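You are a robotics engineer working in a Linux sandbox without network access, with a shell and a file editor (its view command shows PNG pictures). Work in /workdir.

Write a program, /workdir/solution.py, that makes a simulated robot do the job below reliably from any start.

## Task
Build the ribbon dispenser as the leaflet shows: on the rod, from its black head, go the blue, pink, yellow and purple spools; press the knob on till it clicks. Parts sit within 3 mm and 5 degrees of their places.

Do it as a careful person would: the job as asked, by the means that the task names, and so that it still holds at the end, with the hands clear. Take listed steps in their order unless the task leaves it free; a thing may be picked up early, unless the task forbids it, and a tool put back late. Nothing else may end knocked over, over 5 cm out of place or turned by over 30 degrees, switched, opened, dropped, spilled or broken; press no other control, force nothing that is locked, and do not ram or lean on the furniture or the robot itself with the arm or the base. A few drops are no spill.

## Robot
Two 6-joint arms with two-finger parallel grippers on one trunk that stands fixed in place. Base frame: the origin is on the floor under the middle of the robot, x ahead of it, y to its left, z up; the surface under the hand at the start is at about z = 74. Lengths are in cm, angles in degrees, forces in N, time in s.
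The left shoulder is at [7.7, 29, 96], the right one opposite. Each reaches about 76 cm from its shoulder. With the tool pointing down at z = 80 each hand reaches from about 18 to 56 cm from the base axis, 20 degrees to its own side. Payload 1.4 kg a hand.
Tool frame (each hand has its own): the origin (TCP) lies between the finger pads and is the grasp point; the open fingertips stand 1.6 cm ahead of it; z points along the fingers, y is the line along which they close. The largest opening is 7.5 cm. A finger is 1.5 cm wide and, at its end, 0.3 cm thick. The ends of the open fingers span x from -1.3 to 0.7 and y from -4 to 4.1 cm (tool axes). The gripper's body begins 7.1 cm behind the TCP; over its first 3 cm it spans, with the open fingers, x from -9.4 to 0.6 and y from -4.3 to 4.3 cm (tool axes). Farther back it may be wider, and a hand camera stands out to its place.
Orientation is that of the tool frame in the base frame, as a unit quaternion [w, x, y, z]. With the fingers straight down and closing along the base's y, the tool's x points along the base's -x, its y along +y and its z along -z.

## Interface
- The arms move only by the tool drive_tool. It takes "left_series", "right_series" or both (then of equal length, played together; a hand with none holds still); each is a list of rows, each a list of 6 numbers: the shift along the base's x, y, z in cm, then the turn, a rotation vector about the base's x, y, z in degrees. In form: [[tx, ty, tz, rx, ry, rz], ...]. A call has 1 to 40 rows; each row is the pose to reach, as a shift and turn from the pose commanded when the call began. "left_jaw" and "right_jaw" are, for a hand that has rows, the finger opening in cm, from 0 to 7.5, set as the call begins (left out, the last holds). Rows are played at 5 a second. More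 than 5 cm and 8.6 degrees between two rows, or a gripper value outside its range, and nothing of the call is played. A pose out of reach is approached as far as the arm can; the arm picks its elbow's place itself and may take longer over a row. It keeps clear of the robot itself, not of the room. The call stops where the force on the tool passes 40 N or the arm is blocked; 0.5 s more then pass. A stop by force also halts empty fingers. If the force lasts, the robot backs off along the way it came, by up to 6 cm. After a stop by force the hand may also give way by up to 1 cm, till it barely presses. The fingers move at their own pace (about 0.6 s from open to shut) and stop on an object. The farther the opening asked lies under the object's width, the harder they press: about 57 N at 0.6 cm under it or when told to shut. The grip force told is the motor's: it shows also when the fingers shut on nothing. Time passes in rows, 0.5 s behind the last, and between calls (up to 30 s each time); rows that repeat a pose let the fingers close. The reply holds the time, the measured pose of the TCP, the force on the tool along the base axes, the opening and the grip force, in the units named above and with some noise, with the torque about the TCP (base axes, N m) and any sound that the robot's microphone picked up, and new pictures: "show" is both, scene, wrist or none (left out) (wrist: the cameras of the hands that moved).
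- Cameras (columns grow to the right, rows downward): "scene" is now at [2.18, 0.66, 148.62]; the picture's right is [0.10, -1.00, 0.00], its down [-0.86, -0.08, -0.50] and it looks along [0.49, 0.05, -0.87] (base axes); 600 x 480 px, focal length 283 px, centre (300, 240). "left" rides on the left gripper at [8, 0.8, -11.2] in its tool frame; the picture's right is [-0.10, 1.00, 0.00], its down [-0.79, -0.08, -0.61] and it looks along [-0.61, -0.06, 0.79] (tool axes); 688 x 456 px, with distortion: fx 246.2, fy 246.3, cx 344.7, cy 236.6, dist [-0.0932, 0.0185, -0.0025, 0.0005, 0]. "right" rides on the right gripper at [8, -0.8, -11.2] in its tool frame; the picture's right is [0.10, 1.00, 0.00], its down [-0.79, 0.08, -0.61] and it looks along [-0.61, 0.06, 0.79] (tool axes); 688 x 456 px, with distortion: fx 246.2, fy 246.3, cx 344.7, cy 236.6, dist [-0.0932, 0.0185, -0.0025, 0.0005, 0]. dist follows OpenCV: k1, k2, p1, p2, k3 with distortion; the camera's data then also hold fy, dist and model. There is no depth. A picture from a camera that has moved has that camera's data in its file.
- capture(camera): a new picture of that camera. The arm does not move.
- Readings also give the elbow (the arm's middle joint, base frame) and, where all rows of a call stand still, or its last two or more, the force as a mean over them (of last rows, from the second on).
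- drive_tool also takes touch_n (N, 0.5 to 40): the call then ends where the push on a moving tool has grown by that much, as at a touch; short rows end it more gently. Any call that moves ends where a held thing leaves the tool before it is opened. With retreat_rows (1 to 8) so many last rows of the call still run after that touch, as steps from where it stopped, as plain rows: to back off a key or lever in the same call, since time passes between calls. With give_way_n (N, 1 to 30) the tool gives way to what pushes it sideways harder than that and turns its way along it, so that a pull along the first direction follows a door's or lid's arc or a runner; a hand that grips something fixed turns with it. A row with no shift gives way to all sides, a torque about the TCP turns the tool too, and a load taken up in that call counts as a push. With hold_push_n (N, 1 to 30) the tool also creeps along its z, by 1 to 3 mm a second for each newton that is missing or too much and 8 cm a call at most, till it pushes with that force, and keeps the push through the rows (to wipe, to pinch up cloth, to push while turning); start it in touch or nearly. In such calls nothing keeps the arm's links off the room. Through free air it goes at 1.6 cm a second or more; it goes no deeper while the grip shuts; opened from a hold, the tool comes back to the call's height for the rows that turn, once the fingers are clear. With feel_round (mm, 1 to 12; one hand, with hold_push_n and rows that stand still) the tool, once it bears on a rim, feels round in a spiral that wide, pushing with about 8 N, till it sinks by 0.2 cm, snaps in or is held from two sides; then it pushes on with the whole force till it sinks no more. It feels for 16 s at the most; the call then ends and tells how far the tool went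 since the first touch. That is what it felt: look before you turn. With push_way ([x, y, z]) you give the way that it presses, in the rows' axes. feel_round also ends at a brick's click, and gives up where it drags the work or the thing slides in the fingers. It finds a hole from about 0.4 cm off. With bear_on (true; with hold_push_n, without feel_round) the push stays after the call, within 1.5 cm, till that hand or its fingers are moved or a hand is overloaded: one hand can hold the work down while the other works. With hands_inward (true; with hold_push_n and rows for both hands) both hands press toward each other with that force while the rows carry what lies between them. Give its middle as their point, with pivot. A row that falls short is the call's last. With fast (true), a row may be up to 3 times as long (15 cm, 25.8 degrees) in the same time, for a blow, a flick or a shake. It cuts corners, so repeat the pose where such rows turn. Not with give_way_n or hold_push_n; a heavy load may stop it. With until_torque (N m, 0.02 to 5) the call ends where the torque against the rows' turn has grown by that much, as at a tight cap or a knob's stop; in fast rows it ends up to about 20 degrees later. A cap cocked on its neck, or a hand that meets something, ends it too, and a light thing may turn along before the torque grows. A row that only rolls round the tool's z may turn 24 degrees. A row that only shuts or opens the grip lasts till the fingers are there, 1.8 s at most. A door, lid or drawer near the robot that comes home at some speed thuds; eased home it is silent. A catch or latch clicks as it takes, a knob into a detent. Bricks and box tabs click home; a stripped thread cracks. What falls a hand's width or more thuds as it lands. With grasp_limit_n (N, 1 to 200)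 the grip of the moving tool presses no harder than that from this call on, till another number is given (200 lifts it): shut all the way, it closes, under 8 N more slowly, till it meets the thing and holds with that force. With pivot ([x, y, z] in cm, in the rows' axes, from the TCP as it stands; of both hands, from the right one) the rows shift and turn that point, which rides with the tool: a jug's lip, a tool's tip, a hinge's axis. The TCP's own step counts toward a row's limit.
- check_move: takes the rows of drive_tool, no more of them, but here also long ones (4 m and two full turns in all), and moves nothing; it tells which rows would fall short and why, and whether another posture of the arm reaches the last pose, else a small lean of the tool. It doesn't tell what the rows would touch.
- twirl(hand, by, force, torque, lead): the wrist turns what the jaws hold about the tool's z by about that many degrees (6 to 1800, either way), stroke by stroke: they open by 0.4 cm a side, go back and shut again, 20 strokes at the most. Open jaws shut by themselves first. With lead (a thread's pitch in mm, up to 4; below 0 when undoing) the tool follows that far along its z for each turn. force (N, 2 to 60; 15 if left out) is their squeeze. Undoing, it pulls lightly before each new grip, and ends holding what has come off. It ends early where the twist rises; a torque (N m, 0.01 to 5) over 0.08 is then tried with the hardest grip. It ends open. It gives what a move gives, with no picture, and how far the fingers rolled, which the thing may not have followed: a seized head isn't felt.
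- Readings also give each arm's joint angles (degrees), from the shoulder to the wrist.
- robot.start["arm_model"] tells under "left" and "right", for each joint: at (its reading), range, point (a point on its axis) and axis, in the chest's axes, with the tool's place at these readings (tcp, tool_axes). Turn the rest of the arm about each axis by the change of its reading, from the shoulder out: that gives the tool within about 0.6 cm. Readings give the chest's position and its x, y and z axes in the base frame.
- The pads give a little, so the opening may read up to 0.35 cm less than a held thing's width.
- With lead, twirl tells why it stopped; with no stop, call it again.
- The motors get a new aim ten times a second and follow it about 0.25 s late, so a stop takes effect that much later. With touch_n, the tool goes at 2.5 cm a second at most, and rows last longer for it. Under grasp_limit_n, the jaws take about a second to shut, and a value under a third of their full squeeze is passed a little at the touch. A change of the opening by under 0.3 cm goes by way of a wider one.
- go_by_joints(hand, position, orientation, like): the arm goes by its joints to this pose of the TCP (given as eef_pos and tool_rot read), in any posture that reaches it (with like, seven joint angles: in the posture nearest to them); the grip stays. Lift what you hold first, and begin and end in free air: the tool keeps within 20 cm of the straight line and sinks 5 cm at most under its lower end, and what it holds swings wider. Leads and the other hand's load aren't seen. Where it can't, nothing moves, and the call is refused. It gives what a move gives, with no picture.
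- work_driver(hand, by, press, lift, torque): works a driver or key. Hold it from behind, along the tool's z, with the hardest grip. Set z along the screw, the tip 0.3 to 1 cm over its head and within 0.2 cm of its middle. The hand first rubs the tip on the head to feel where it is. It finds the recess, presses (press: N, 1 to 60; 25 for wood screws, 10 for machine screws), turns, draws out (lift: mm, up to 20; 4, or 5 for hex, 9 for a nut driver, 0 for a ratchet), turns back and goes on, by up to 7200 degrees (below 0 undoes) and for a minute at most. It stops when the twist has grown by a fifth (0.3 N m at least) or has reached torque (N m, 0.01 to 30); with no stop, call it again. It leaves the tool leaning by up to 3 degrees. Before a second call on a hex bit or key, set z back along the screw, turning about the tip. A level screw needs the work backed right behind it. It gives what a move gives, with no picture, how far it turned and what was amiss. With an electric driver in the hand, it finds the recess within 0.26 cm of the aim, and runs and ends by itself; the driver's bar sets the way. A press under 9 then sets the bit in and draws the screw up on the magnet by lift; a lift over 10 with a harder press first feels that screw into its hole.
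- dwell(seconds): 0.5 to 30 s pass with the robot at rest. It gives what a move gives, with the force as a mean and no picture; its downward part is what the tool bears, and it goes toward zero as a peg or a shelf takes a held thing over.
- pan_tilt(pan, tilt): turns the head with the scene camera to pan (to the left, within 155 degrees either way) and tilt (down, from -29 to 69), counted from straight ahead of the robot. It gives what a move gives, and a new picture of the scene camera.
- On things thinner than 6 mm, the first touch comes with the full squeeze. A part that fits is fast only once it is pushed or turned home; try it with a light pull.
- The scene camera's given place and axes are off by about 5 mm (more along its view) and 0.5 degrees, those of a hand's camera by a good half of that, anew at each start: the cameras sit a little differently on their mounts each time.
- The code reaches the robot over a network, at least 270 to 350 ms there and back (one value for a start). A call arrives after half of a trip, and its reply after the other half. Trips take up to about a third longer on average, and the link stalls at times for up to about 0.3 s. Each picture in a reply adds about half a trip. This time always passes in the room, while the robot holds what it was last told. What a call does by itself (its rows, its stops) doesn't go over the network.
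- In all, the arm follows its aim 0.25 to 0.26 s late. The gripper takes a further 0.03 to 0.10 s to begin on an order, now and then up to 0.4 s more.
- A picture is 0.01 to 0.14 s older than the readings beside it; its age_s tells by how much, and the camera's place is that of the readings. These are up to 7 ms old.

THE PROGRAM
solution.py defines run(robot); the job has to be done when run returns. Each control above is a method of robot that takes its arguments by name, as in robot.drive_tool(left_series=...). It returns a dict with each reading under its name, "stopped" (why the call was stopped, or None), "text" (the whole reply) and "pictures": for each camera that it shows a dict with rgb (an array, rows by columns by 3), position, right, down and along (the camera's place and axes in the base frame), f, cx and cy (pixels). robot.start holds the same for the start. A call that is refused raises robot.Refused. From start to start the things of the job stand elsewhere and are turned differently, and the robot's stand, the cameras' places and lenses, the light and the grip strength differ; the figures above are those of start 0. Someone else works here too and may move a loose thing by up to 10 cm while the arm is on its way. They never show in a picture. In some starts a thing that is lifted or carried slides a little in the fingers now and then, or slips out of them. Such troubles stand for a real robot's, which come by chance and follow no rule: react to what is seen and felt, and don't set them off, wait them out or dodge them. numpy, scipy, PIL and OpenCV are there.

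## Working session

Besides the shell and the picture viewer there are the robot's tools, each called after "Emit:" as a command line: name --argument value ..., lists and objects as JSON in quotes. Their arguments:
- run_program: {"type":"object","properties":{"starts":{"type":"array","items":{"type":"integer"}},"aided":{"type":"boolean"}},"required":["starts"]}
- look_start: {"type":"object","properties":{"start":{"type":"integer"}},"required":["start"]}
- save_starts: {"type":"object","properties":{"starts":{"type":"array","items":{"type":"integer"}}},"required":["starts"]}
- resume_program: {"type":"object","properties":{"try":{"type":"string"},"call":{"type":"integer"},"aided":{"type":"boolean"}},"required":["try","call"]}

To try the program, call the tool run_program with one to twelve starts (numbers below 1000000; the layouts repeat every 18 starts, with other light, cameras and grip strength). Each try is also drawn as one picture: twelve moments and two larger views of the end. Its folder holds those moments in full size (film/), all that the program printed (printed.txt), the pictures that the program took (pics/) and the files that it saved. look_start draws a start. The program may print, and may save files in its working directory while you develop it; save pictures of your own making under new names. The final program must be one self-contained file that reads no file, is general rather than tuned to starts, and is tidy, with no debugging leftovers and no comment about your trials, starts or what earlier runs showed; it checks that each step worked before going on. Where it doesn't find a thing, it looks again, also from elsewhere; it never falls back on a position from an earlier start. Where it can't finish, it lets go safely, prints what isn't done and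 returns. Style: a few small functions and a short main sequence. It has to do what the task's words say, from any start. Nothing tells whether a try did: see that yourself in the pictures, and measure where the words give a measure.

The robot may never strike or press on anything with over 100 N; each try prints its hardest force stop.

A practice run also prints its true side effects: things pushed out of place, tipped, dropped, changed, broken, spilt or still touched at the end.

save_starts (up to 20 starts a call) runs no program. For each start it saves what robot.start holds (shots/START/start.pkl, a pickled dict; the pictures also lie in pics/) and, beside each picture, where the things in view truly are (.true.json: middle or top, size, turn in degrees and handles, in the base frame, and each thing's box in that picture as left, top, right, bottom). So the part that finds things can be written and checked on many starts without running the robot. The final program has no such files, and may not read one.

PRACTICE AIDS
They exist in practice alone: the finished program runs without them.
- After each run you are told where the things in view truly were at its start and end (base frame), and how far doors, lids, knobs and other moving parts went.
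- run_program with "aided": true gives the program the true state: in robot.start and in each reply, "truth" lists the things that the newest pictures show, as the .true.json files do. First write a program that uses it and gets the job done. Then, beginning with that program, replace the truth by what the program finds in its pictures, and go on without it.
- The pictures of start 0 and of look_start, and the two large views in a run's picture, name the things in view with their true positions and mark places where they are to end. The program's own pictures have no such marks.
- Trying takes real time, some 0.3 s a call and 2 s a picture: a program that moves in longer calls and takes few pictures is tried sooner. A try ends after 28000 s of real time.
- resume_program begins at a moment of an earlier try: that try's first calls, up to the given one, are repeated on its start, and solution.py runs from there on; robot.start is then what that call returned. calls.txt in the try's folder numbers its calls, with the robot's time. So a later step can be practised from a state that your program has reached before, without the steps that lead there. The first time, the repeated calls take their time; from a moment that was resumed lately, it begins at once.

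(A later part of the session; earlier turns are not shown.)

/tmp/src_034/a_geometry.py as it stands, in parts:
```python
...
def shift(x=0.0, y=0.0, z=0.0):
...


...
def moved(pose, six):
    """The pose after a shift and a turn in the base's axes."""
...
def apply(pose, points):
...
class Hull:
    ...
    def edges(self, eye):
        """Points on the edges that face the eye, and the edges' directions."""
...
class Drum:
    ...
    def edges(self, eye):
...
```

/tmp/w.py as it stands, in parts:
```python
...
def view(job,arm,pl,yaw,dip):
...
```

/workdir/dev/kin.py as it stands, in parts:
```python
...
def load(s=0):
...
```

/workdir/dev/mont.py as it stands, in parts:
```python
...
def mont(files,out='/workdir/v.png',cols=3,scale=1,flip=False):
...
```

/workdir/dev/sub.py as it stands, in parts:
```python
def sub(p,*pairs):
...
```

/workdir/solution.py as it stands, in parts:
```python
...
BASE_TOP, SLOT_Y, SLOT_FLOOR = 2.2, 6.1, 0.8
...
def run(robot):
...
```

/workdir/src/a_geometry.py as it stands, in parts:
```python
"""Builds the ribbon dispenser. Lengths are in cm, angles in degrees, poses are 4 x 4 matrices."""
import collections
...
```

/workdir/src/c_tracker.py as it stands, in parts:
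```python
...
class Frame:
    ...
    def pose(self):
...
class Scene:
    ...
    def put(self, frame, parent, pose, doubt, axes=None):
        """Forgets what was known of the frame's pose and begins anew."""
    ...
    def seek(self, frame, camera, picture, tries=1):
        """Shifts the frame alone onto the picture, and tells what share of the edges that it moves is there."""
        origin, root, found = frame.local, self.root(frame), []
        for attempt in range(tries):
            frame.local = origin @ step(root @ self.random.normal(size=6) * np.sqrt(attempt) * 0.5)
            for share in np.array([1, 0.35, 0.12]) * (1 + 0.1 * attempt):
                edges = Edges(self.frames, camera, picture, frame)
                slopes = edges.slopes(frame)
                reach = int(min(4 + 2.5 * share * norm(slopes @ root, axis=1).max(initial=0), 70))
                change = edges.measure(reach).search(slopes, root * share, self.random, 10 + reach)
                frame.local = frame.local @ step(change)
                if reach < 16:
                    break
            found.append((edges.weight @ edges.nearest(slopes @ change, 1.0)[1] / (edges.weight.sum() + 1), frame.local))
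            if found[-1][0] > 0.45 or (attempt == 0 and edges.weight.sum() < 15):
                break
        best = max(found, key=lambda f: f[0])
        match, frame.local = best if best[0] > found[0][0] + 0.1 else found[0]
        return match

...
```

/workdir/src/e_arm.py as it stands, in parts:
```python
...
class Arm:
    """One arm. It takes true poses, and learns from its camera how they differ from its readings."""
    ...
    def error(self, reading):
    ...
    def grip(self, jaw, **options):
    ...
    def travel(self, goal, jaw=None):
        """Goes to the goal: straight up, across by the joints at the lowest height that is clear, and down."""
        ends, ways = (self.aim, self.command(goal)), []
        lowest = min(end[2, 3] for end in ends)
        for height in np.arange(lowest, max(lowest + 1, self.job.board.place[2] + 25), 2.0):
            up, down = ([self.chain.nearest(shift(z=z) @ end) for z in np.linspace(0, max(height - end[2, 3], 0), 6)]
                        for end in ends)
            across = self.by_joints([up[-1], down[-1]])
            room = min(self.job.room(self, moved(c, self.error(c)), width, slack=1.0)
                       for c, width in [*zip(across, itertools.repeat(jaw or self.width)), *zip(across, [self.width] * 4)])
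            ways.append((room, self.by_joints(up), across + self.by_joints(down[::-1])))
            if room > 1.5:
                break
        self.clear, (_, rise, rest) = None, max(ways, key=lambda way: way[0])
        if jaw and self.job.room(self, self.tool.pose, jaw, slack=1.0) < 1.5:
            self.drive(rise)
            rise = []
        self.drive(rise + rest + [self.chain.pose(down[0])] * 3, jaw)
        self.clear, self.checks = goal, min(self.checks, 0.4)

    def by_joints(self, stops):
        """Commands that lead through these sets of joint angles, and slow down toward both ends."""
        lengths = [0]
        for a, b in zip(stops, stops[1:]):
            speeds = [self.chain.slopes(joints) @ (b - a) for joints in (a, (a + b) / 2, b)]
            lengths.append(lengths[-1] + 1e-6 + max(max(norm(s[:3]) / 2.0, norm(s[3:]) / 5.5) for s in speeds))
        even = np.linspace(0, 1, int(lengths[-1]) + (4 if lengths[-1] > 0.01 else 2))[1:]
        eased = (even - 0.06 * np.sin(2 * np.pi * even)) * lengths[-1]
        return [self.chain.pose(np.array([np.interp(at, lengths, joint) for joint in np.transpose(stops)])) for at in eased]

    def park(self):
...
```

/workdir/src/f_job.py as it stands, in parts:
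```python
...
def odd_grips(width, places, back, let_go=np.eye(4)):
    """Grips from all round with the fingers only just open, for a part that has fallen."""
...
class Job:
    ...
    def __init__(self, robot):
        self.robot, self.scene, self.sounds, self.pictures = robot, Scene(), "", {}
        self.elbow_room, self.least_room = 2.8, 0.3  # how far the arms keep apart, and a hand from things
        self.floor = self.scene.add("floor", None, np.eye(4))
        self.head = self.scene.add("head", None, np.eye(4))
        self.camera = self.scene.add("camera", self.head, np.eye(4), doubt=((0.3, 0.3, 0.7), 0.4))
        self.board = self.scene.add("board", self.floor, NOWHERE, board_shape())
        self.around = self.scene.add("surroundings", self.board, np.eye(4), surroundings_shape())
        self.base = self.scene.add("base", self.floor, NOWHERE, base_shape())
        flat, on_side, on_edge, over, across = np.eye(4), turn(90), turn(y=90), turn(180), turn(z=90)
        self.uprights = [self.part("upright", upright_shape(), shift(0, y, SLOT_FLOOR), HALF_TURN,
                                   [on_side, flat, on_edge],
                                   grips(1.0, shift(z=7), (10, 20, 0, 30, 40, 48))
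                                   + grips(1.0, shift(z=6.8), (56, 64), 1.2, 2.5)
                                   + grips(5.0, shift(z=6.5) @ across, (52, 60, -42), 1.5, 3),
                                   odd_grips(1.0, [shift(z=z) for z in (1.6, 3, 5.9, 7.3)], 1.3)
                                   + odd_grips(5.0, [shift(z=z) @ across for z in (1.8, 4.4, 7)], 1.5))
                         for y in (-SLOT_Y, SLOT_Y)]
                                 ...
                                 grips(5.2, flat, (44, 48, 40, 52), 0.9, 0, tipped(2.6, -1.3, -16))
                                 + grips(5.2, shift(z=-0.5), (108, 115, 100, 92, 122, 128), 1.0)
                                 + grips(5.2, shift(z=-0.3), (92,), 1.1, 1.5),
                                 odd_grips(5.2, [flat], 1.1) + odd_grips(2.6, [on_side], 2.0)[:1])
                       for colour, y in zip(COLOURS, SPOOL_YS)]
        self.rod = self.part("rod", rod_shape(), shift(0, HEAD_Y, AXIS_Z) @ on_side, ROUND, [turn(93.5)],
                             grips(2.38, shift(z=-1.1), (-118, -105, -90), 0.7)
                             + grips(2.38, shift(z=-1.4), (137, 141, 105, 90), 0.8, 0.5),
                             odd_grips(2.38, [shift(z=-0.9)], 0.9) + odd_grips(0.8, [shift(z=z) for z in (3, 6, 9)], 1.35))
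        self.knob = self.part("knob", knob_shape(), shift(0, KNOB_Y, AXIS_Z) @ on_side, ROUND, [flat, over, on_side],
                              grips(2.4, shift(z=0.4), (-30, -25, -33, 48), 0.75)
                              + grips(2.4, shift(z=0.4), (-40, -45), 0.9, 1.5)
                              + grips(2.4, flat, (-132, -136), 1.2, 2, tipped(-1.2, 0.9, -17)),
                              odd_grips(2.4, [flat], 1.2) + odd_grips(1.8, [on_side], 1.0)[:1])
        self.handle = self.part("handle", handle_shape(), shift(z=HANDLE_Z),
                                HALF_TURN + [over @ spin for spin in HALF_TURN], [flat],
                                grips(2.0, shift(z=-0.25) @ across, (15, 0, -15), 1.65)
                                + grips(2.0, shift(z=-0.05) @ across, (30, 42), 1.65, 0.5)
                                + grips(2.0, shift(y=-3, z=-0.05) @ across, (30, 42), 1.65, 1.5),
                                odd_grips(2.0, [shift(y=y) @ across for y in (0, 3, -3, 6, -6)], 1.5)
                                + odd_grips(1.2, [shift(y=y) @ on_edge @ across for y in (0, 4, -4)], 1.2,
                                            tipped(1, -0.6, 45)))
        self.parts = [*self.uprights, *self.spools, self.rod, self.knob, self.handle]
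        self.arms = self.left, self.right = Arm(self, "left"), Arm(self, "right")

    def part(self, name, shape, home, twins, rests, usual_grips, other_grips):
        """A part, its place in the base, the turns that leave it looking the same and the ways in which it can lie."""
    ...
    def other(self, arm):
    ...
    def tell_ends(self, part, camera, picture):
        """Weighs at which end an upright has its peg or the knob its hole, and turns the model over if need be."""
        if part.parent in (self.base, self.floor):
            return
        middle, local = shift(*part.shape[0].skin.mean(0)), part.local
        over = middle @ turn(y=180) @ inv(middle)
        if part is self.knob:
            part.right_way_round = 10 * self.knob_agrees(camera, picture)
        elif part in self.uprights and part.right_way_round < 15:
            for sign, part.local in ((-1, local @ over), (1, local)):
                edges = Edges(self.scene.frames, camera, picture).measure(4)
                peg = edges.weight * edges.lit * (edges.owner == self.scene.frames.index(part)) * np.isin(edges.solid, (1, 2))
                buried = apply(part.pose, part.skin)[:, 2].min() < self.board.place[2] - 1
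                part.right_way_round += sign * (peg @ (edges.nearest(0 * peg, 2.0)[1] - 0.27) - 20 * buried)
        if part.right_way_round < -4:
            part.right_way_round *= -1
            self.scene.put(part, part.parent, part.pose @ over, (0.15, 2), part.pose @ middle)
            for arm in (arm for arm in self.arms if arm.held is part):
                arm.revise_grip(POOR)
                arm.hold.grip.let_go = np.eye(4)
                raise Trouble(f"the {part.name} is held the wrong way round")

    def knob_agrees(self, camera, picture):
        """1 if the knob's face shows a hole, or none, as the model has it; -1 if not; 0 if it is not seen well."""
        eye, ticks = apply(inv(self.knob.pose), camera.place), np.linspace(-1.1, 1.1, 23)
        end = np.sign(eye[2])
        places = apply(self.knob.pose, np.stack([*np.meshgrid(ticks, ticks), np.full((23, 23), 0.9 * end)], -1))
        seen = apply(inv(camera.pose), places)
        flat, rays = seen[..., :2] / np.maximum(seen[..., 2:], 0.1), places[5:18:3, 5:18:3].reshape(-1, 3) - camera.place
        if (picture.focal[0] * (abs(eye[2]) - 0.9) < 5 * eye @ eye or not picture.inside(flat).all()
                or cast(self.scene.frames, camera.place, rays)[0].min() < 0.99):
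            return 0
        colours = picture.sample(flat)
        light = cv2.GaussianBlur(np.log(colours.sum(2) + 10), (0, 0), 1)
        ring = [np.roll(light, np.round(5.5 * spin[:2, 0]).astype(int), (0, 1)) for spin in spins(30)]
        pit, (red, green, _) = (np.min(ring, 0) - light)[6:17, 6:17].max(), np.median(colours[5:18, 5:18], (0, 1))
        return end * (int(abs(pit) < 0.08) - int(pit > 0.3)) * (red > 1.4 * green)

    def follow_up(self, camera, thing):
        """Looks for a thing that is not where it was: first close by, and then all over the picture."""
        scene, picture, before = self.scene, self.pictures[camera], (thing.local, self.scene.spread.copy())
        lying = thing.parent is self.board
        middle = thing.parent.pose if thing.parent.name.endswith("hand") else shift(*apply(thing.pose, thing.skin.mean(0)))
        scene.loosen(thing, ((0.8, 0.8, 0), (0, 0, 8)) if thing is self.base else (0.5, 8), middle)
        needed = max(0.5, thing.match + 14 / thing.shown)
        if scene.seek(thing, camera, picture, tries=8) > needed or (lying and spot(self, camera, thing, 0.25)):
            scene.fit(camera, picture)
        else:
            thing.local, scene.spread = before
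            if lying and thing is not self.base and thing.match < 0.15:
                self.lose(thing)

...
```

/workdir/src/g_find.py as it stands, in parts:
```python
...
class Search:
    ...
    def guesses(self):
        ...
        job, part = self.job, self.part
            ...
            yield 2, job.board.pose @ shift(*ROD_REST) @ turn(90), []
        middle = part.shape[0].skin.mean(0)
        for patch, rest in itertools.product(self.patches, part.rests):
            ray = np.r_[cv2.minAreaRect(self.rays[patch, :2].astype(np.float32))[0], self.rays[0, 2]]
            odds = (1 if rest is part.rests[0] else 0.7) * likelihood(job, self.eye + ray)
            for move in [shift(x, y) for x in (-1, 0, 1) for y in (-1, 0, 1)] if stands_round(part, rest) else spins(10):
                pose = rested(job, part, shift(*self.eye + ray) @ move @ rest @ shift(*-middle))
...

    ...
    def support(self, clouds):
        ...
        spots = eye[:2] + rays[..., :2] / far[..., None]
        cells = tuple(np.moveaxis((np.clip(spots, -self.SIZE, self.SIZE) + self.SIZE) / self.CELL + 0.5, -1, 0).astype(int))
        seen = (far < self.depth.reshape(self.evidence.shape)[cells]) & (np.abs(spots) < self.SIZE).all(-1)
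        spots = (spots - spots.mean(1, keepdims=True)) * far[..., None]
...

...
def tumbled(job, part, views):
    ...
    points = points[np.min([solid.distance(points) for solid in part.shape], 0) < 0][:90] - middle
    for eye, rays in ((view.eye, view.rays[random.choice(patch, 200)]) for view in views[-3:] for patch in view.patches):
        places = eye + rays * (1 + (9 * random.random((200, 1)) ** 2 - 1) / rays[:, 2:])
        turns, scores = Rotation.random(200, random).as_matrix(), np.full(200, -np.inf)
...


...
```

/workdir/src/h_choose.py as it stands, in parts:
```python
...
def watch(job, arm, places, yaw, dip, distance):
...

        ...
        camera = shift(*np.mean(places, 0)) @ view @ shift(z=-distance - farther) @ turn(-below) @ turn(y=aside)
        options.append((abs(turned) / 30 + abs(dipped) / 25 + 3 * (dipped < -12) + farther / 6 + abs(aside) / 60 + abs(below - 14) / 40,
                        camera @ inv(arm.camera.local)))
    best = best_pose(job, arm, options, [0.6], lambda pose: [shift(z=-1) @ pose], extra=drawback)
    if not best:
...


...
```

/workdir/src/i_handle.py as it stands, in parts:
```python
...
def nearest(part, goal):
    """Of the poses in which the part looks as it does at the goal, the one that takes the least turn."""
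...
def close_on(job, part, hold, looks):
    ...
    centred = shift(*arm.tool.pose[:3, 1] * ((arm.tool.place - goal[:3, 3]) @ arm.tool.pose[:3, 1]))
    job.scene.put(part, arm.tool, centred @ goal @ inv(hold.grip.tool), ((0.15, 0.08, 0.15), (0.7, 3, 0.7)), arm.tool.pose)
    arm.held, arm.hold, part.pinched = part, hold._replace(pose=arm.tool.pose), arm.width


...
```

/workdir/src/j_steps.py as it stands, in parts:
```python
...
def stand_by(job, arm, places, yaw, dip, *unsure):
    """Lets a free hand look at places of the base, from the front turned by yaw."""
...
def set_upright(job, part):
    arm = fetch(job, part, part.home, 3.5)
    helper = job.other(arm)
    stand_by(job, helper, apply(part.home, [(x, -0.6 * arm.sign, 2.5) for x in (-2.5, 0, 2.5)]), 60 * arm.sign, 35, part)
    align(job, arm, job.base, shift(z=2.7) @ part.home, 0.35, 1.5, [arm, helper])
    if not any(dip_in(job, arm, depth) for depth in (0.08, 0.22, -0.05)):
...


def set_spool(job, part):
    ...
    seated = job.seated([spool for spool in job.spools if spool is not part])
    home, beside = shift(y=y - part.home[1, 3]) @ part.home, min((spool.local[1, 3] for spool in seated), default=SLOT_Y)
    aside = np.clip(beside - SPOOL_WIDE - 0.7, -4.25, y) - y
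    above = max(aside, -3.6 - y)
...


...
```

```bash
cd /workdir && python - <<'E'
import sys;sys.path.insert(0,'dev')
from sub import sub
sub('src/a_geometry.py',('"""Builds the ribbon dispenser. Lengths are in cm, angles in degrees, poses are 4 x 4 matrices."""',
'''"""Builds the ribbon dispenser in the leaflet's order: uprights, spools, rod, knob and handle.

A model of the kit and of both hands is fitted to the edges in every picture. Grips and ways are chosen on
that model, and each part is steered to its place and checked there. The main sequence is run(), at the end.
Lengths are in cm, angles in degrees, poses are 4 x 4 matrices.
"""'''))
sub('src/c_tracker.py',('''            found.append((edges.weight @ edges.nearest(slopes @ change, 1.0)[1] / (edges.weight.sum() + 1), frame.local))
''','''            trust = edges.nearest(slopes @ change, 1.0)[1]
            found.append((edges.weight @ trust / (edges.weight.sum() + 1), frame.local))
'''))
sub('src/e_arm.py',('''            room = min(self.job.room(self, moved(c, self.error(c)), width, slack=1.0)
                       for c, width in [*zip(across, itertools.repeat(jaw or self.width)), *zip(across, [self.width] * 4)])
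''','''            stops = [*zip(across, itertools.repeat(jaw or self.width)), *zip(across, [self.width] * 4)]
            room = min(self.job.room(self, moved(c, self.error(c)), width, slack=1.0) for c, width in stops)
'''),
('''        return [self.chain.pose(np.array([np.interp(at, lengths, joint) for joint in np.transpose(stops)])) for at in eased]
''','''        courses = [np.interp(eased, lengths, joint) for joint in np.transpose(stops)]
        return [self.chain.pose(joints) for joints in np.transpose(courses)]
'''))
sub('src/f_job.py',
('''odd_grips(2.38, [shift(z=-0.9)], 0.9) + odd_grips(0.8''','''odd_grips(2.38, [shift(z=-0.9)], 0.9)
                             + odd_grips(0.8'''),
('''                peg = edges.weight * edges.lit * (edges.owner == self.scene.frames.index(part)) * np.isin(edges.solid, (1, 2))
''','''                own = edges.owner == self.scene.frames.index(part)
                peg = edges.weight * edges.lit * own * np.isin(edges.solid, (1, 2))
'''),
('''        seen = apply(inv(camera.pose), places)
        flat, rays = seen[..., :2] / np.maximum(seen[..., 2:], 0.1), places[5:18:3, 5:18:3].reshape(-1, 3) - camera.place
''','''        seen, rays = apply(inv(camera.pose), places), places[5:18:3, 5:18:3].reshape(-1, 3) - camera.place
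        flat = seen[..., :2] / np.maximum(seen[..., 2:], 0.1)
'''),
('''        lying = thing.parent is self.board
        middle = thing.parent.pose if thing.parent.name.endswith("hand") else shift''','''        lying, held = thing.parent is self.board, thing.parent.name.endswith("hand")
        middle = thing.parent.pose if held else shift'''),
('''        flat, on_side, on_edge, over, across =''','''        self.add_parts()
        self.arms = self.left, self.right = Arm(self, "left"), Arm(self, "right")

    def add_parts(self):
        flat, on_side, on_edge, over, across ='''),
('''self.knob, self.handle]
        self.arms = self.left, self.right = Arm(self, "left"), Arm(self, "right")
''','''self.knob, self.handle]
'''))
sub('src/g_find.py',
('''        middle = part.shape[0].skin.mean(0)
        for patch, rest''','''        middle, shifts = part.shape[0].skin.mean(0), [shift(x, y) for x in (-1, 0, 1) for y in (-1, 0, 1)]
        for patch, rest'''),
('for move in [shift(x, y) for x in (-1, 0, 1) for y in (-1, 0, 1)] if','for move in shifts if'),
('''        cells = tuple(np.moveaxis((np.clip(spots, -self.SIZE, self.SIZE) + self.SIZE) / self.CELL + 0.5, -1, 0).astype(int))
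''','''        cells = (np.clip(spots, -self.SIZE, self.SIZE) + self.SIZE) / self.CELL + 0.5
        cells = tuple(np.moveaxis(cells.astype(int), -1, 0))
'''),
('''    for eye, rays in ((view.eye, view.rays[random.choice(patch, 200)]) for view in views[-3:] for patch in view.patches):
''','''    sights = ((view.eye, view.rays[random.choice(patch, 200)]) for view in views[-3:] for patch in view.patches)
    for eye, rays in sights:
'''))
sub('src/h_choose.py',('''        options.append((abs(turned) / 30 + abs(dipped) / 25 + 3 * (dipped < -12) + farther / 6 + abs(aside) / 60 + abs(below - 14) / 40,
                        camera @ inv(arm.camera.local)))
''','''        cost = abs(turned) / 30 + abs(dipped) / 25 + 3 * (dipped < -12) + farther / 6
        options.append((cost + abs(aside) / 60 + abs(below - 14) / 40, camera @ inv(arm.camera.local)))
'''))
sub('src/i_handle.py',('''    job.scene.put(part, arm.tool, centred @ goal @ inv(hold.grip.tool), ((0.15, 0.08, 0.15), (0.7, 3, 0.7)), arm.tool.pose)
''','''    doubt = (0.15, 0.08, 0.15), (0.7, 3, 0.7)
    job.scene.put(part, arm.tool, centred @ goal @ inv(hold.grip.tool), doubt, arm.tool.pose)
'''))
sub('src/j_steps.py',('''    helper = job.other(arm)
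    stand_by(job, helper, apply(part.home, [(x, -0.6 * arm.sign, 2.5) for x in (-2.5, 0, 2.5)]), 60 * arm.sign, 35, part)
''','''    helper, foot = job.other(arm), apply(part.home, [(x, -0.6 * arm.sign, 2.5) for x in (-2.5, 0, 2.5)])
    stand_by(job, helper, foot, 60 * arm.sign, 35, part)
'''),
('''    home, beside = shift(y=y - part.home[1, 3]) @ part.home, min((spool.local[1, 3] for spool in seated), default=SLOT_Y)
''','''    home = shift(y=y - part.home[1, 3]) @ part.home
    beside = min((spool.local[1, 3] for spool in seated), default=SLOT_Y)
'''))
E
dev/build; awk 'length>120' solution.py; cp solution.py dev/cand_043.py; timeout 250 python dev/p.py 0 2>&1 | tail -12 | cut -c1-160; grep -n "open(\|pickle\|truth\|DEV" solution.py
```

```text
1977 lines
-- 0
upr | l1 w1.0 c.3 z[ .3 . -.9] | l w1.0 c1.3 z[ .3 . -.9] | 1s
upr | l0 w1.0 c.0 z[ .2 . -1. ] | l w1.0 c.1 z[ .2 . -1. ] | 1s
blu | r3 w5.2 c1.3 z[ .8 .2 -.6] | r3 w5.2 c1.9 z[-.1 -.4 -.9] | r4 w5.2 c.0 z[ .2 .3 -1. ] | r w5.2 c1.3 z[ .2 .3 -.9] | [  4. -24.   4.] | True | 11s
pin | r1 w5.2 c.9 z[ .6 -.5 -.7] | r1 w5.2 c.7 z[-.4 .2 -.9] | r4 w5.2 c.0 z[ .3 -.2 -1. ] | r w5.2 c1.6 z[ .  .3 -1. ] | [ -4. -15.   4.] | True | 12s
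yel | r1 w5.2 c.9 z[ .3 .7 -.7] | r1 w5.2 c.6 z[-.2 .4 -.9] | r4 w5.2 c.0 z[ .2 -.3 -1. ] | r w5.2 c1.8 z[ .  .3 -1. ] | [  2. -15.   4.] | True | 12s
pur | r0 w5.2 c.7 z[ .4 -.6 -.7] | r0 w5.2 c.0 z[ . -.5 -.9] | r10 w5.2 c1.5 z[ . . -1.] | r w5.2 c3.6 z[ . . -1.] | [ -4. -24.   4.] | True | 7s
rod | l0 w2.38 c.7 z[-. -.5 -.9] | l w2.38 c1.3 z[-. -.5 -.9] | 2s
kno | r0 w2.4 c1.8 z[-.2 .4 -.9] | r w2.4 c.9 z[-.  .9 -.5] | 5s
han | l0 w2.0 c1.1 z[-. -.3 -1. ] | l w2.0 c.8 z[-. -.3 -1. ] | 1s
```

Emit:
run_program --starts '[1000,1001,1002,1004,1005,1006]'

```text
start 1000: the program ran to its end; ended at 1181 s after 354 calls; force stops 0; side effects: none; picture: runs/043_start1000/film.png
truly, at the start (base frame, cm): dispenser upright middle [40.0, 26.5, 80.0], turned -90.0 degrees; dispenser upright middle [40.0, 32.5, 80.0], turned -90.0 degrees; blue ribbon spool middle [41.0, -15.0, 75.9], turned -90.0 degrees; pink ribbon spool middle [32.5, -6.0, 75.9], turned -90.0 degrees; yellow ribbon spool middle [41.0, -6.0, 75.9], turned -90.0 degrees; purple ribbon spool middle [32.5, -15.0, 75.9], turned -90.0 degrees; steel spool rod middle [30.7, 33.1, 76.6], turned 0.0 degrees; dispenser handle middle [30.5, 12.0, 75.2], turned -90.0 degrees; red rod knob middle [30.5, 0.0, 75.5], turned -90.0 degrees; ribbon project board middle [36.5, 10.0, 75.5], turned -90.0 degrees; dispenser base middle [40.0, 10.0, 76.1], turned -90.0 degrees; dispenser leaflet middle [63.8, 21.5, 87.3], turned -85.0 degrees; red napkin middle [31.4, -39.5, 75.7], its own corners [[38.0, -29.8, 74.5], [33.7, -36.4, 74.0], [23.7, -49.0, 74.1], [35.9, -38.3, 77.8]], 28% lying open
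truly, at the end (base frame, cm): dispenser upright middle [40.0, 3.9, 80.6], turned -90.0 degrees; dispenser upright middle [40.0, 16.1, 80.6], turned -90.0 degrees; blue ribbon spool middle [40.0, 14.1, 79.7], turned 0.0 degrees; pink ribbon spool middle [40.0, 11.4, 79.7], turned 0.0 degrees; yellow ribbon spool middle [40.0, 8.6, 79.7], turned 0.0 degrees; purple ribbon spool middle [40.0, 5.8, 79.7], turned 0.0 degrees; steel spool rod middle [40.1, 10.4, 79.6], turned 0.0 degrees; dispenser handle middle [40.0, 10.1, 85.0], turned -90.0 degrees; red rod knob middle [40.0, 2.5, 79.6], turned 0.0 degrees; red napkin middle [31.4, -39.5, 75.7], its own corners [[38.0, -29.8, 74.5], [33.7, -36.4, 74.0], [23.7, -49.0, 74.1], [35.9, -38.3, 77.8]], 28% lying open; folded cream t-shirt middle [52.3, -39.3, 77.1], turned -89.0 degrees; folded cream t-shirt middle [51.7, -38.8, 75.0], turned -91.0 degrees; ribbon project board middle [36.5, 10.0, 75.5], turned -90.0 degrees; dispenser base middle [40.0, 10.0, 76.1], turned -90.0 degrees
The dispenser is built.

start 1001: the program ran to its end; ended at 1399 s after 416 calls; force stops 0; side effects: none; picture: runs/043_start1001/film.png
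truly, at the start (base frame, cm): dispenser upright middle [50.0, 26.5, 80.0], turned -90.0 degrees; dispenser upright middle [50.0, 32.5, 80.0], turned -90.0 degrees; blue ribbon spool middle [51.0, -15.0, 75.9], turned -90.0 degrees; pink ribbon spool middle [42.5, -6.0, 75.9], turned -90.0 degrees; yellow ribbon spool middle [51.0, -6.0, 75.9], turned -90.0 degrees; purple ribbon spool middle [42.5, -15.0, 75.9], turned -90.0 degrees; steel spool rod middle [40.7, 33.2, 76.6], turned 0.0 degrees; dispenser handle middle [40.5, 12.0, 75.2], turned -90.0 degrees; red rod knob middle [40.5, 0.0, 75.5], turned -90.0 degrees; red napkin middle [41.4, -39.5, 75.7], its own corners [[48.0, -29.7, 74.5], [43.7, -36.4, 74.0], [33.8, -49.0, 74.1], [45.9, -38.3, 77.8]], 28% lying open; folded cream t-shirt middle [62.3, -39.3, 77.1], turned -89.0 degrees; folded cream t-shirt middle [61.7, -38.7, 75.0], turned -91.0 degrees
truly, at the end (base frame, cm): dispenser upright middle [50.0, 4.0, 80.6], turned -90.0 degrees; dispenser upright middle [50.1, 16.1, 80.6], turned -90.0 degrees; blue ribbon spool middle [50.0, 14.1, 79.7], turned 0.0 degrees; pink ribbon spool middle [50.0, 11.4, 79.7], turned 0.0 degrees; yellow ribbon spool middle [50.0, 8.5, 79.7], turned 180.0 degrees; purple ribbon spool middle [50.0, 5.9, 79.7], turned 0.0 degrees; steel spool rod middle [50.1, 10.5, 79.6], turned -1.0 degrees; dispenser handle middle [40.5, 12.0, 75.2], turned -90.0 degrees; red rod knob middle [50.1, 2.6, 79.7], turned 0.0 degrees; red napkin middle [41.4, -39.5, 75.7], its own corners [[48.0, -29.7, 74.5], [43.7, -36.4, 74.0], [33.8, -49.0, 74.1], [45.9, -38.3, 77.8]], 28% lying open; folded cream t-shirt middle [62.3, -39.3, 77.1], turned -89.0 degrees; folded cream t-shirt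 middle [61.7, -38.7, 75.0], turned -91.0 degrees; ribbon project board middle [46.5, 10.0, 75.5], turned -90.0 degrees
set_spool: the pink spool is no longer where it was
set_handle: there is no way to grip the handle
set_handle: there is no way to grip the handle
set_handle: there is no way to grip the handle
set_handle: there is no way to grip the handle
set_handle: there is no way to grip the handle
set_handle: there is no way to grip the handle
set_handle: there is no way to grip the handle
set_handle: there is no way to grip the handle
set_handle: there is no way to grip the handle
set_handle: there is no way to grip the handle
Not done: the handle, the last check

start 1002: the program ran to its end; ended at 1227 s after 382 calls; force stops 0; side effects: none; picture: runs/043_start1002/film.png
truly, at the start (base frame, cm): dispenser upright middle [50.0, 16.5, 80.0], turned -90.0 degrees; dispenser upright middle [50.0, 22.5, 80.0], turned -90.0 degrees; blue ribbon spool middle [51.0, -25.0, 75.9], turned -90.0 degrees; pink ribbon spool middle [42.5, -16.0, 75.9], turned -90.0 degrees; yellow ribbon spool middle [51.0, -16.0, 75.9], turned -90.0 degrees; purple ribbon spool middle [42.5, -25.0, 75.9], turned -90.0 degrees; steel spool rod middle [40.7, 23.1, 76.6], turned 0.0 degrees; dispenser handle middle [40.5, 2.0, 75.2], turned -90.0 degrees; red rod knob middle [40.5, -10.0, 75.5], turned -90.0 degrees; red napkin middle [41.4, -49.5, 75.7], its own corners [[47.9, -39.8, 74.5], [43.7, -46.4, 74.0], [33.7, -59.0, 74.1], [45.9, -48.3, 77.8]], 28% lying open; folded cream t-shirt middle [62.3, -49.3, 77.1], turned -89.0 degrees; folded cream t-shirt middle [61.6, -48.8, 75.0], turned -91.0 degrees
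truly, at the end (base frame, cm): dispenser upright middle [50.0, -6.1, 80.6], turned -90.0 degrees; dispenser upright middle [50.1, 6.1, 80.6], turned -90.0 degrees; blue ribbon spool middle [50.1, 4.2, 79.7], turned 0.0 degrees; pink ribbon spool middle [50.0, 1.4, 79.7], turned 0.0 degrees; yellow ribbon spool middle [50.0, -1.5, 79.7], turned 0.0 degrees; purple ribbon spool middle [50.0, -4.2, 79.7], turned 0.0 degrees; steel spool rod middle [50.1, 0.4, 79.6], turned -1.0 degrees; dispenser handle middle [50.1, -0.1, 85.0], turned -90.0 degrees; red rod knob middle [50.0, -7.5, 79.6], turned 179.0 degrees; red napkin middle [41.4, -49.5, 75.7], its own corners [[47.9, -39.8, 74.5], [43.7, -46.4, 74.0], [33.7, -59.0, 74.1], [45.9, -48.3, 77.8]], 28% lying open; folded cream t-shirt middle [62.3, -49.3, 77.1], turned -89.0 degrees; folded cream t-shirt middle [61.6, -48.8, 75.0], turned -91.0 degrees
The dispenser is built.

start 1004: the program ran to its end; ended at 1522 s after 431 calls; force stops 0; side effects: none; picture: runs/043_start1004/film.png
truly, at the start (base frame, cm): dispenser upright middle [55.0, 21.5, 80.0], turned -90.0 degrees; dispenser upright middle [55.0, 27.5, 80.0], turned -90.0 degrees; blue ribbon spool middle [56.0, -20.0, 75.9], turned -90.0 degrees; pink ribbon spool middle [47.5, -11.0, 75.9], turned -90.0 degrees; yellow ribbon spool middle [56.0, -11.0, 75.9], turned -90.0 degrees; purple ribbon spool middle [47.5, -20.0, 75.9], turned -90.0 degrees; steel spool rod middle [45.7, 28.1, 76.6], turned 0.0 degrees; dispenser handle middle [45.5, 7.0, 75.2], turned -90.0 degrees; red rod knob middle [45.5, -5.0, 75.5], turned -90.0 degrees; red napkin middle [46.4, -44.5, 75.7], its own corners [[52.9, -34.8, 74.5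], [48.7, -41.4, 74.0], [38.7, -54.0, 74.1], [50.9, -43.3, 77.8]], 28% lying open; ribbon project board middle [51.5, 5.0, 75.5], turned -90.0 degrees; dispenser base middle [55.0, 5.0, 76.1], turned -90.0 degrees
truly, at the end (base frame, cm): dispenser upright middle [55.0, -1.1, 80.6], turned -90.0 degrees; dispenser upright middle [55.0, 11.1, 80.6], turned -90.0 degrees; blue ribbon spool middle [55.0, 9.1, 79.7], turned 0.0 degrees; pink ribbon spool middle [55.0, 6.3, 79.7], turned 0.0 degrees; yellow ribbon spool middle [55.0, 3.7, 79.7], turned 0.0 degrees; purple ribbon spool middle [55.0, 0.9, 79.7], turned 0.0 degrees; steel spool rod middle [55.0, 5.4, 79.6], turned -1.0 degrees; dispenser handle middle [55.0, 5.0, 85.0], turned -90.0 degrees; red rod knob middle [54.9, -2.5, 79.6], turned 179.0 degrees; red napkin middle [46.4, -44.5, 75.7], its own corners [[52.9, -34.8, 74.5], [48.7, -41.4, 74.0], [38.7, -54.0, 74.1], [50.9, -43.3, 77.8]], 28% lying open
set_spool: the blue spool slipped out of the fingers
set_spool: the right arm was stopped
set_spool: the right camera does not show what it should
set_rod: the rod is no longer where it was
The dispenser is built.

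start 1005: the program ran to its end; ended at 1488 s after 444 calls; force stops 1, the hardest at 40 N; side effects: none; picture: runs/043_start1005/film.png
truly, at the start (base frame, cm): dispenser upright middle [55.0, 21.5, 80.0], turned -90.0 degrees; dispenser upright middle [55.0, 27.5, 80.0], turned -90.0 degrees; blue ribbon spool middle [56.0, -20.0, 75.9], turned -90.0 degrees; pink ribbon spool middle [47.5, -11.0, 75.9], turned -90.0 degrees; yellow ribbon spool middle [56.0, -11.0, 75.9], turned -90.0 degrees; purple ribbon spool middle [47.5, -20.0, 75.9], turned -90.0 degrees; steel spool rod middle [45.7, 28.2, 76.6], turned 0.0 degrees; dispenser handle middle [45.5, 7.0, 75.2], turned -90.0 degrees; red rod knob middle [45.5, -5.0, 75.5], turned -90.0 degrees; red napkin middle [46.4, -44.5, 75.7], its own corners [[53.0, -34.7, 74.5], [48.7, -41.4, 74.0], [38.8, -54.0, 74.1], [50.9, -43.3, 77.8]], 28% lying open; ribbon project board middle [51.5, 5.0, 75.5], turned -90.0 degrees; dispenser base middle [55.0, 5.0, 76.1], turned -90.0 degrees; folded cream t-shirt middle [67.3, -44.3, 77.1], turned -89.0 degrees
truly, at the end (base frame, cm): dispenser upright middle [55.0, -1.1, 80.6], turned -90.0 degrees; dispenser upright middle [55.0, 11.1, 80.6], turned -90.0 degrees; blue ribbon spool middle [55.0, 9.2, 79.7], turned 0.0 degrees; pink ribbon spool middle [55.0, 6.3, 79.7], turned 0.0 degrees; yellow ribbon spool middle [55.0, 3.6, 79.7], turned 0.0 degrees; purple ribbon spool middle [55.0, 0.7, 79.7], turned 0.0 degrees; steel spool rod middle [55.0, 5.3, 79.6], turned 0.0 degrees; dispenser handle middle [55.0, 4.9, 85.0], turned -90.0 degrees; red rod knob middle [55.0, -2.6, 79.6], turned -180.0 degrees; red napkin middle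 [46.4, -44.5, 75.7], its own corners [[53.0, -34.7, 74.5], [48.7, -41.4, 74.0], [38.8, -54.0, 74.1], [50.9, -43.3, 77.8]], 28% lying open
set_handle: the left camera does not show what it should
set_handle: the left arm was stopped
The dispenser is built.

start 1006: the program ran to its end; ended at 1191 s after 367 calls; force stops 0; side effects: none; picture: runs/043_start1006/film.png
truly, at the start (base frame, cm): dispenser upright middle [50.0, 21.5, 80.0], turned -90.0 degrees; dispenser upright middle [50.0, 27.5, 80.0], turned -90.0 degrees; blue ribbon spool middle [51.0, -20.0, 75.9], turned -90.0 degrees; pink ribbon spool middle [42.5, -11.0, 75.9], turned -90.0 degrees; yellow ribbon spool middle [51.0, -11.0, 75.9], turned -90.0 degrees; purple ribbon spool middle [42.5, -20.0, 75.9], turned -90.0 degrees; steel spool rod middle [40.7, 28.2, 76.6], turned 0.0 degrees; dispenser handle middle [40.5, 7.0, 75.2], turned -90.0 degrees; red rod knob middle [40.5, -5.0, 75.5], turned -90.0 degrees; red napkin middle [41.4, -44.5, 75.7], its own corners [[48.0, -34.7, 74.5], [43.7, -41.4, 74.0], [33.8, -54.0, 74.1], [45.9, -43.3, 77.8]], 28% lying open; folded cream t-shirt middle [62.3, -44.3, 77.1], turned -89.0 degrees; folded cream t-shirt middle [61.7, -43.7, 75.0], turned -91.0 degrees
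truly, at the end (base frame, cm): dispenser upright middle [50.0, -1.1, 80.6], turned -90.0 degrees; dispenser upright middle [50.0, 11.1, 80.6], turned -90.0 degrees; blue ribbon spool middle [50.0, 9.1, 79.7], turned 0.0 degrees; pink ribbon spool middle [50.0, 6.4, 79.7], turned 0.0 degrees; yellow ribbon spool middle [50.0, 3.5, 79.7], turned 0.0 degrees; purple ribbon spool middle [50.0, 0.8, 79.7], turned 0.0 degrees; steel spool rod middle [50.1, 5.4, 79.6], turned 0.0 degrees; dispenser handle middle [50.1, 5.0, 85.0], turned -90.0 degrees; red rod knob middle [50.1, -2.5, 79.6], turned -180.0 degrees; red napkin middle [41.4, -44.5, 75.7], its own corners [[48.0, -34.7, 74.5], [43.7, -41.4, 74.0], [33.8, -54.0, 74.1], [45.9, -43.3, 77.8]], 28% lying open; folded cream t-shirt middle [62.3, -44.3, 77.1], turned -89.0 degrees; folded cream t-shirt middle [61.7, -43.7, 75.0], turned -91.0 degrees
The dispenser is built.
```

```bash
cd /workdir; ls runs/043_start1001 | head; ls runs/043_start1001/pics | wc -l; ls runs/043_start1001/pics | tail -6; tail -62 runs/043_start1001/calls.txt | head -24; cat runs/043_start1001/pics/$(ls runs/043_start1001/pics | grep json | tail -1)
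```

```text
calls.txt
film
film.png
pics
printed.txt
solution.py
266
404_left.json
404_left.png
406_left.json
406_left.png
418_right.json
418_right.png
355 1232.8 s drive_tool
356 1242.2 s drive_tool
357 1242.5 s capture
358 1247.3 s drive_tool
359 1247.6 s capture
360 1251.1 s drive_tool
361 1252.6 s drive_tool
362 1255.5 s drive_tool
363 1258.3 s drive_tool
364 1261.3 s drive_tool
365 1262.8 s drive_tool
366 1265.6 s drive_tool
367 1274.8 s drive_tool
368 1284.4 s drive_tool
369 1287.5 s drive_tool
370 1287.8 s capture
371 1294.0 s drive_tool
372 1295.3 s drive_tool
373 1296.8 s drive_tool
374 1298.1 s drive_tool
375 1307.2 s drive_tool
376 1310.3 s drive_tool
377 1315.8 s drive_tool
378 1317.1 s drive_tool
{"position": [29.0, 11.0, 92.58], "right": [0.0061, 0.9977, 0.0678], "down": [0.2264, -0.0674, 0.9717], "along": [0.974, 0.0093, -0.2264], "f": 246.2, "cx": 344.7, "cy": 236.6, "fy": 246.3, "dist": [-0.0932, 0.0185, -0.0025, 0.0005, 0], "model": "radial", "age_s": 0.053}
```

View /workdir/runs/043_start1001/film.png

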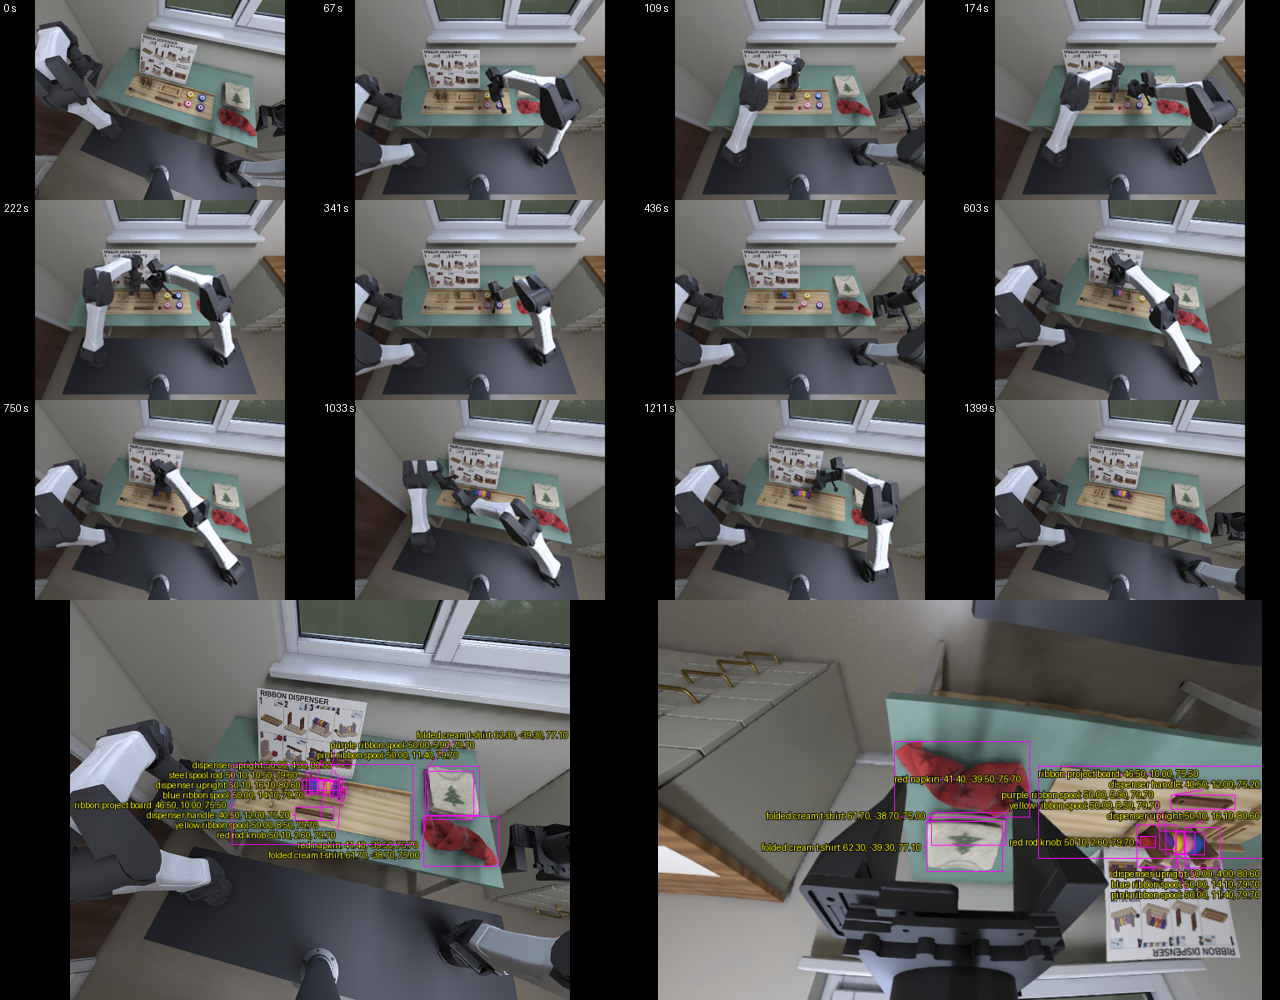

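```bash
cd /workdir && ls runs/043_start1005/pics | grep png | tail -42 | tr '\n' ' '; python - <<'E'
import json,glob
for f in sorted(glob.glob('/workdir/runs/043_start1005/pics/*.json'))[-42:-14]:
    d=json.load(open(f));print(f[-15:],d['position'],[round(x,2) for x in d['along']])
E
cat dev/mont.py; grep -v "capture$\|drive_tool$" runs/043_start1005/calls.txt runs/043_start1004/calls.txt
```

```text
332_left.png 334_right.png 335_left.png 338_right.png 339_left.png 341_left.png 343_left.png 347_right.png 361_right.png 366_left.png 368_left.png 381_right.png 386_left.png 388_left.png 401_right.png 407_left.png 409_left.png 420_right.png 425_left.png 427_left.png 430_left.png 433_right.png 435_left.png 447_left.png 449_left.png 451_left.png 455_left.png 459_left.png 462_right.png 464_left.png 465_right.png 467_left.png 468_right.png 470_left.png 471_right.png 474_left.png 475_right.png 478_left.png 479_right.png 482_right.png 485_right.png 488_right.png s/332_left.json [31.48, 2.14, 90.01] [0.96, -0.26, -0.08]
/334_right.json [55.4, -19.21, 78.18] [-0.02, 0.99, 0.14]
s/335_left.json [31.49, 2.12, 90.01] [0.96, -0.26, -0.08]
/338_right.json [55.28, -19.12, 78.37] [-0.02, 0.99, 0.13]
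s/339_left.json [31.5, 2.11, 90.01] [0.96, -0.26, -0.08]
s/341_left.json [52.56, 7.06, 98.26] [0.14, 0.42, -0.89]
s/343_left.json [52.95, 7.11, 93.11] [0.14, 0.41, -0.9]
/347_right.json [55.26, -19.12, 78.38] [-0.02, 0.99, 0.13]
/361_right.json [35.24, 5.36, 91.51] [0.96, -0.04, -0.27]
s/366_left.json [50.5, 13.21, 94.81] [0.15, -0.81, -0.57]
s/368_left.json [52.2, 13.36, 89.72] [0.15, -0.81, -0.57]
/381_right.json [35.4, 5.12, 91.23] [0.96, -0.04, -0.27]
s/386_left.json [52.86, 16.73, 94.76] [0.06, -0.82, -0.58]
s/388_left.json [54.01, 16.49, 89.81] [0.06, -0.82, -0.57]
/401_right.json [35.07, 5.17, 91.37] [0.96, -0.04, -0.27]
s/407_left.json [50.8, 13.56, 94.62] [0.14, -0.82, -0.55]
s/409_left.json [52.54, 13.49, 89.66] [0.14, -0.82, -0.55]
/420_right.json [35.36, 5.13, 91.22] [0.96, -0.04, -0.27]
s/425_left.json [45.85, 18.91, 87.66] [-0.04, -0.92, -0.4]
s/427_left.json [46.04, 18.91, 82.67] [-0.05, -0.92, -0.39]
s/430_left.json [55.22, 16.95, 96.01] [-0.03, -0.92, -0.39]
/433_right.json [29.02, -1.51, 89.26] [0.97, 0.22, 0.03]
s/435_left.json [55.73, 16.28, 95.89] [-0.03, -0.89, -0.46]
s/447_left.json [45.57, 23.19, 85.98] [-0.03, -0.9, -0.43]
s/449_left.json [45.33, 23.69, 83.58] [-0.04, -0.92, -0.4]
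s/451_left.json [45.7, 23.54, 83.36] [-0.05, -0.92, -0.39]
s/455_left.json [45.57, 24.51, 79.98] [-0.06, -0.98, -0.21]
s/459_left.json [55.35, 18.37, 92.84] [-0.06, -0.98, -0.2]
import sys
from PIL import Image, ImageDraw
def mont(files,out='/workdir/v.png',cols=3,scale=1,flip=False):
    ims=[Image.open(f).convert('RGB') if isinstance(f,str) else Image.fromarray(f) for f in files]
    w=int(max(i.width for i in ims)*scale);h=int(max(i.height for i in ims)*scale)
    cols=min(cols,len(ims))
    W=Image.new('RGB',(w*cols,h*((len(ims)+cols-1)//cols)))
    for k,i in enumerate(ims):
        if flip:i=i.rotate(180)
        i=i.resize((int(i.width*scale),int(i.height*scale)),Image.LANCZOS)
        if isinstance(files[k],str): ImageDraw.Draw(i).text((3,3),files[k].split('/')[-1],fill=(255,255,0))
        W.paste(i,((k%cols)*w,(k//cols)*h))
    W.save(out)
if __name__=='__main__':
    mont(sys.argv[3:],cols=int(sys.argv[1]),scale=float(sys.argv[2]))
runs/043_start1005/calls.txt:2 8.1 s pan_tilt
runs/043_start1004/calls.txt:3 10.8 s pan_tilt
runs/043_start1004/calls.txt:91 357.8 s pan_tilt
runs/043_start1004/calls.txt:266 959.3 s pan_tilt
```

```bash
cd /workdir && python - <<'E'
import sys;sys.path.insert(0,'dev')
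from mont import mont
p='runs/043_start1005/pics/'
mont([p+x+'.png' for x in '427_left 430_left 433_right 435_left 447_left 449_left 451_left 455_left 459_left'.split()],cols=3,scale=.7,flip=True)
E
sed -n '378,412p' runs/043_start1005/calls.txt | tr '\n' ';'
```

```text
378 1299.8 s drive_tool;379 1300.2 s capture;380 1302.0 s drive_tool;381 1308.2 s drive_tool;382 1308.6 s capture;383 1321.0 s drive_tool;384 1323.3 s drive_tool;385 1323.7 s capture;386 1328.5 s drive_tool;387 1328.8 s capture;388 1331.8 s drive_tool;389 1333.3 s drive_tool;390 1334.5 s drive_tool;391 1344.3 s drive_tool;392 1346.2 s drive_tool;393 1353.6 s drive_tool;394 1355.4 s drive_tool;395 1356.9 s drive_tool;396 1358.1 s drive_tool;397 1371.0 s drive_tool;398 1371.3 s capture;399 1375.7 s drive_tool;400 1376.1 s capture;401 1379.7 s drive_tool;402 1380.0 s capture;403 1383.8 s drive_tool;404 1385.0 s drive_tool;405 1386.8 s drive_tool;406 1387.2 s capture;407 1390.5 s drive_tool;408 1392.0 s drive_tool;409 1399.0 s drive_tool;410 1399.3 s capture;411 1411.9 s drive_tool;412 1415.8 s drive_tool;
```

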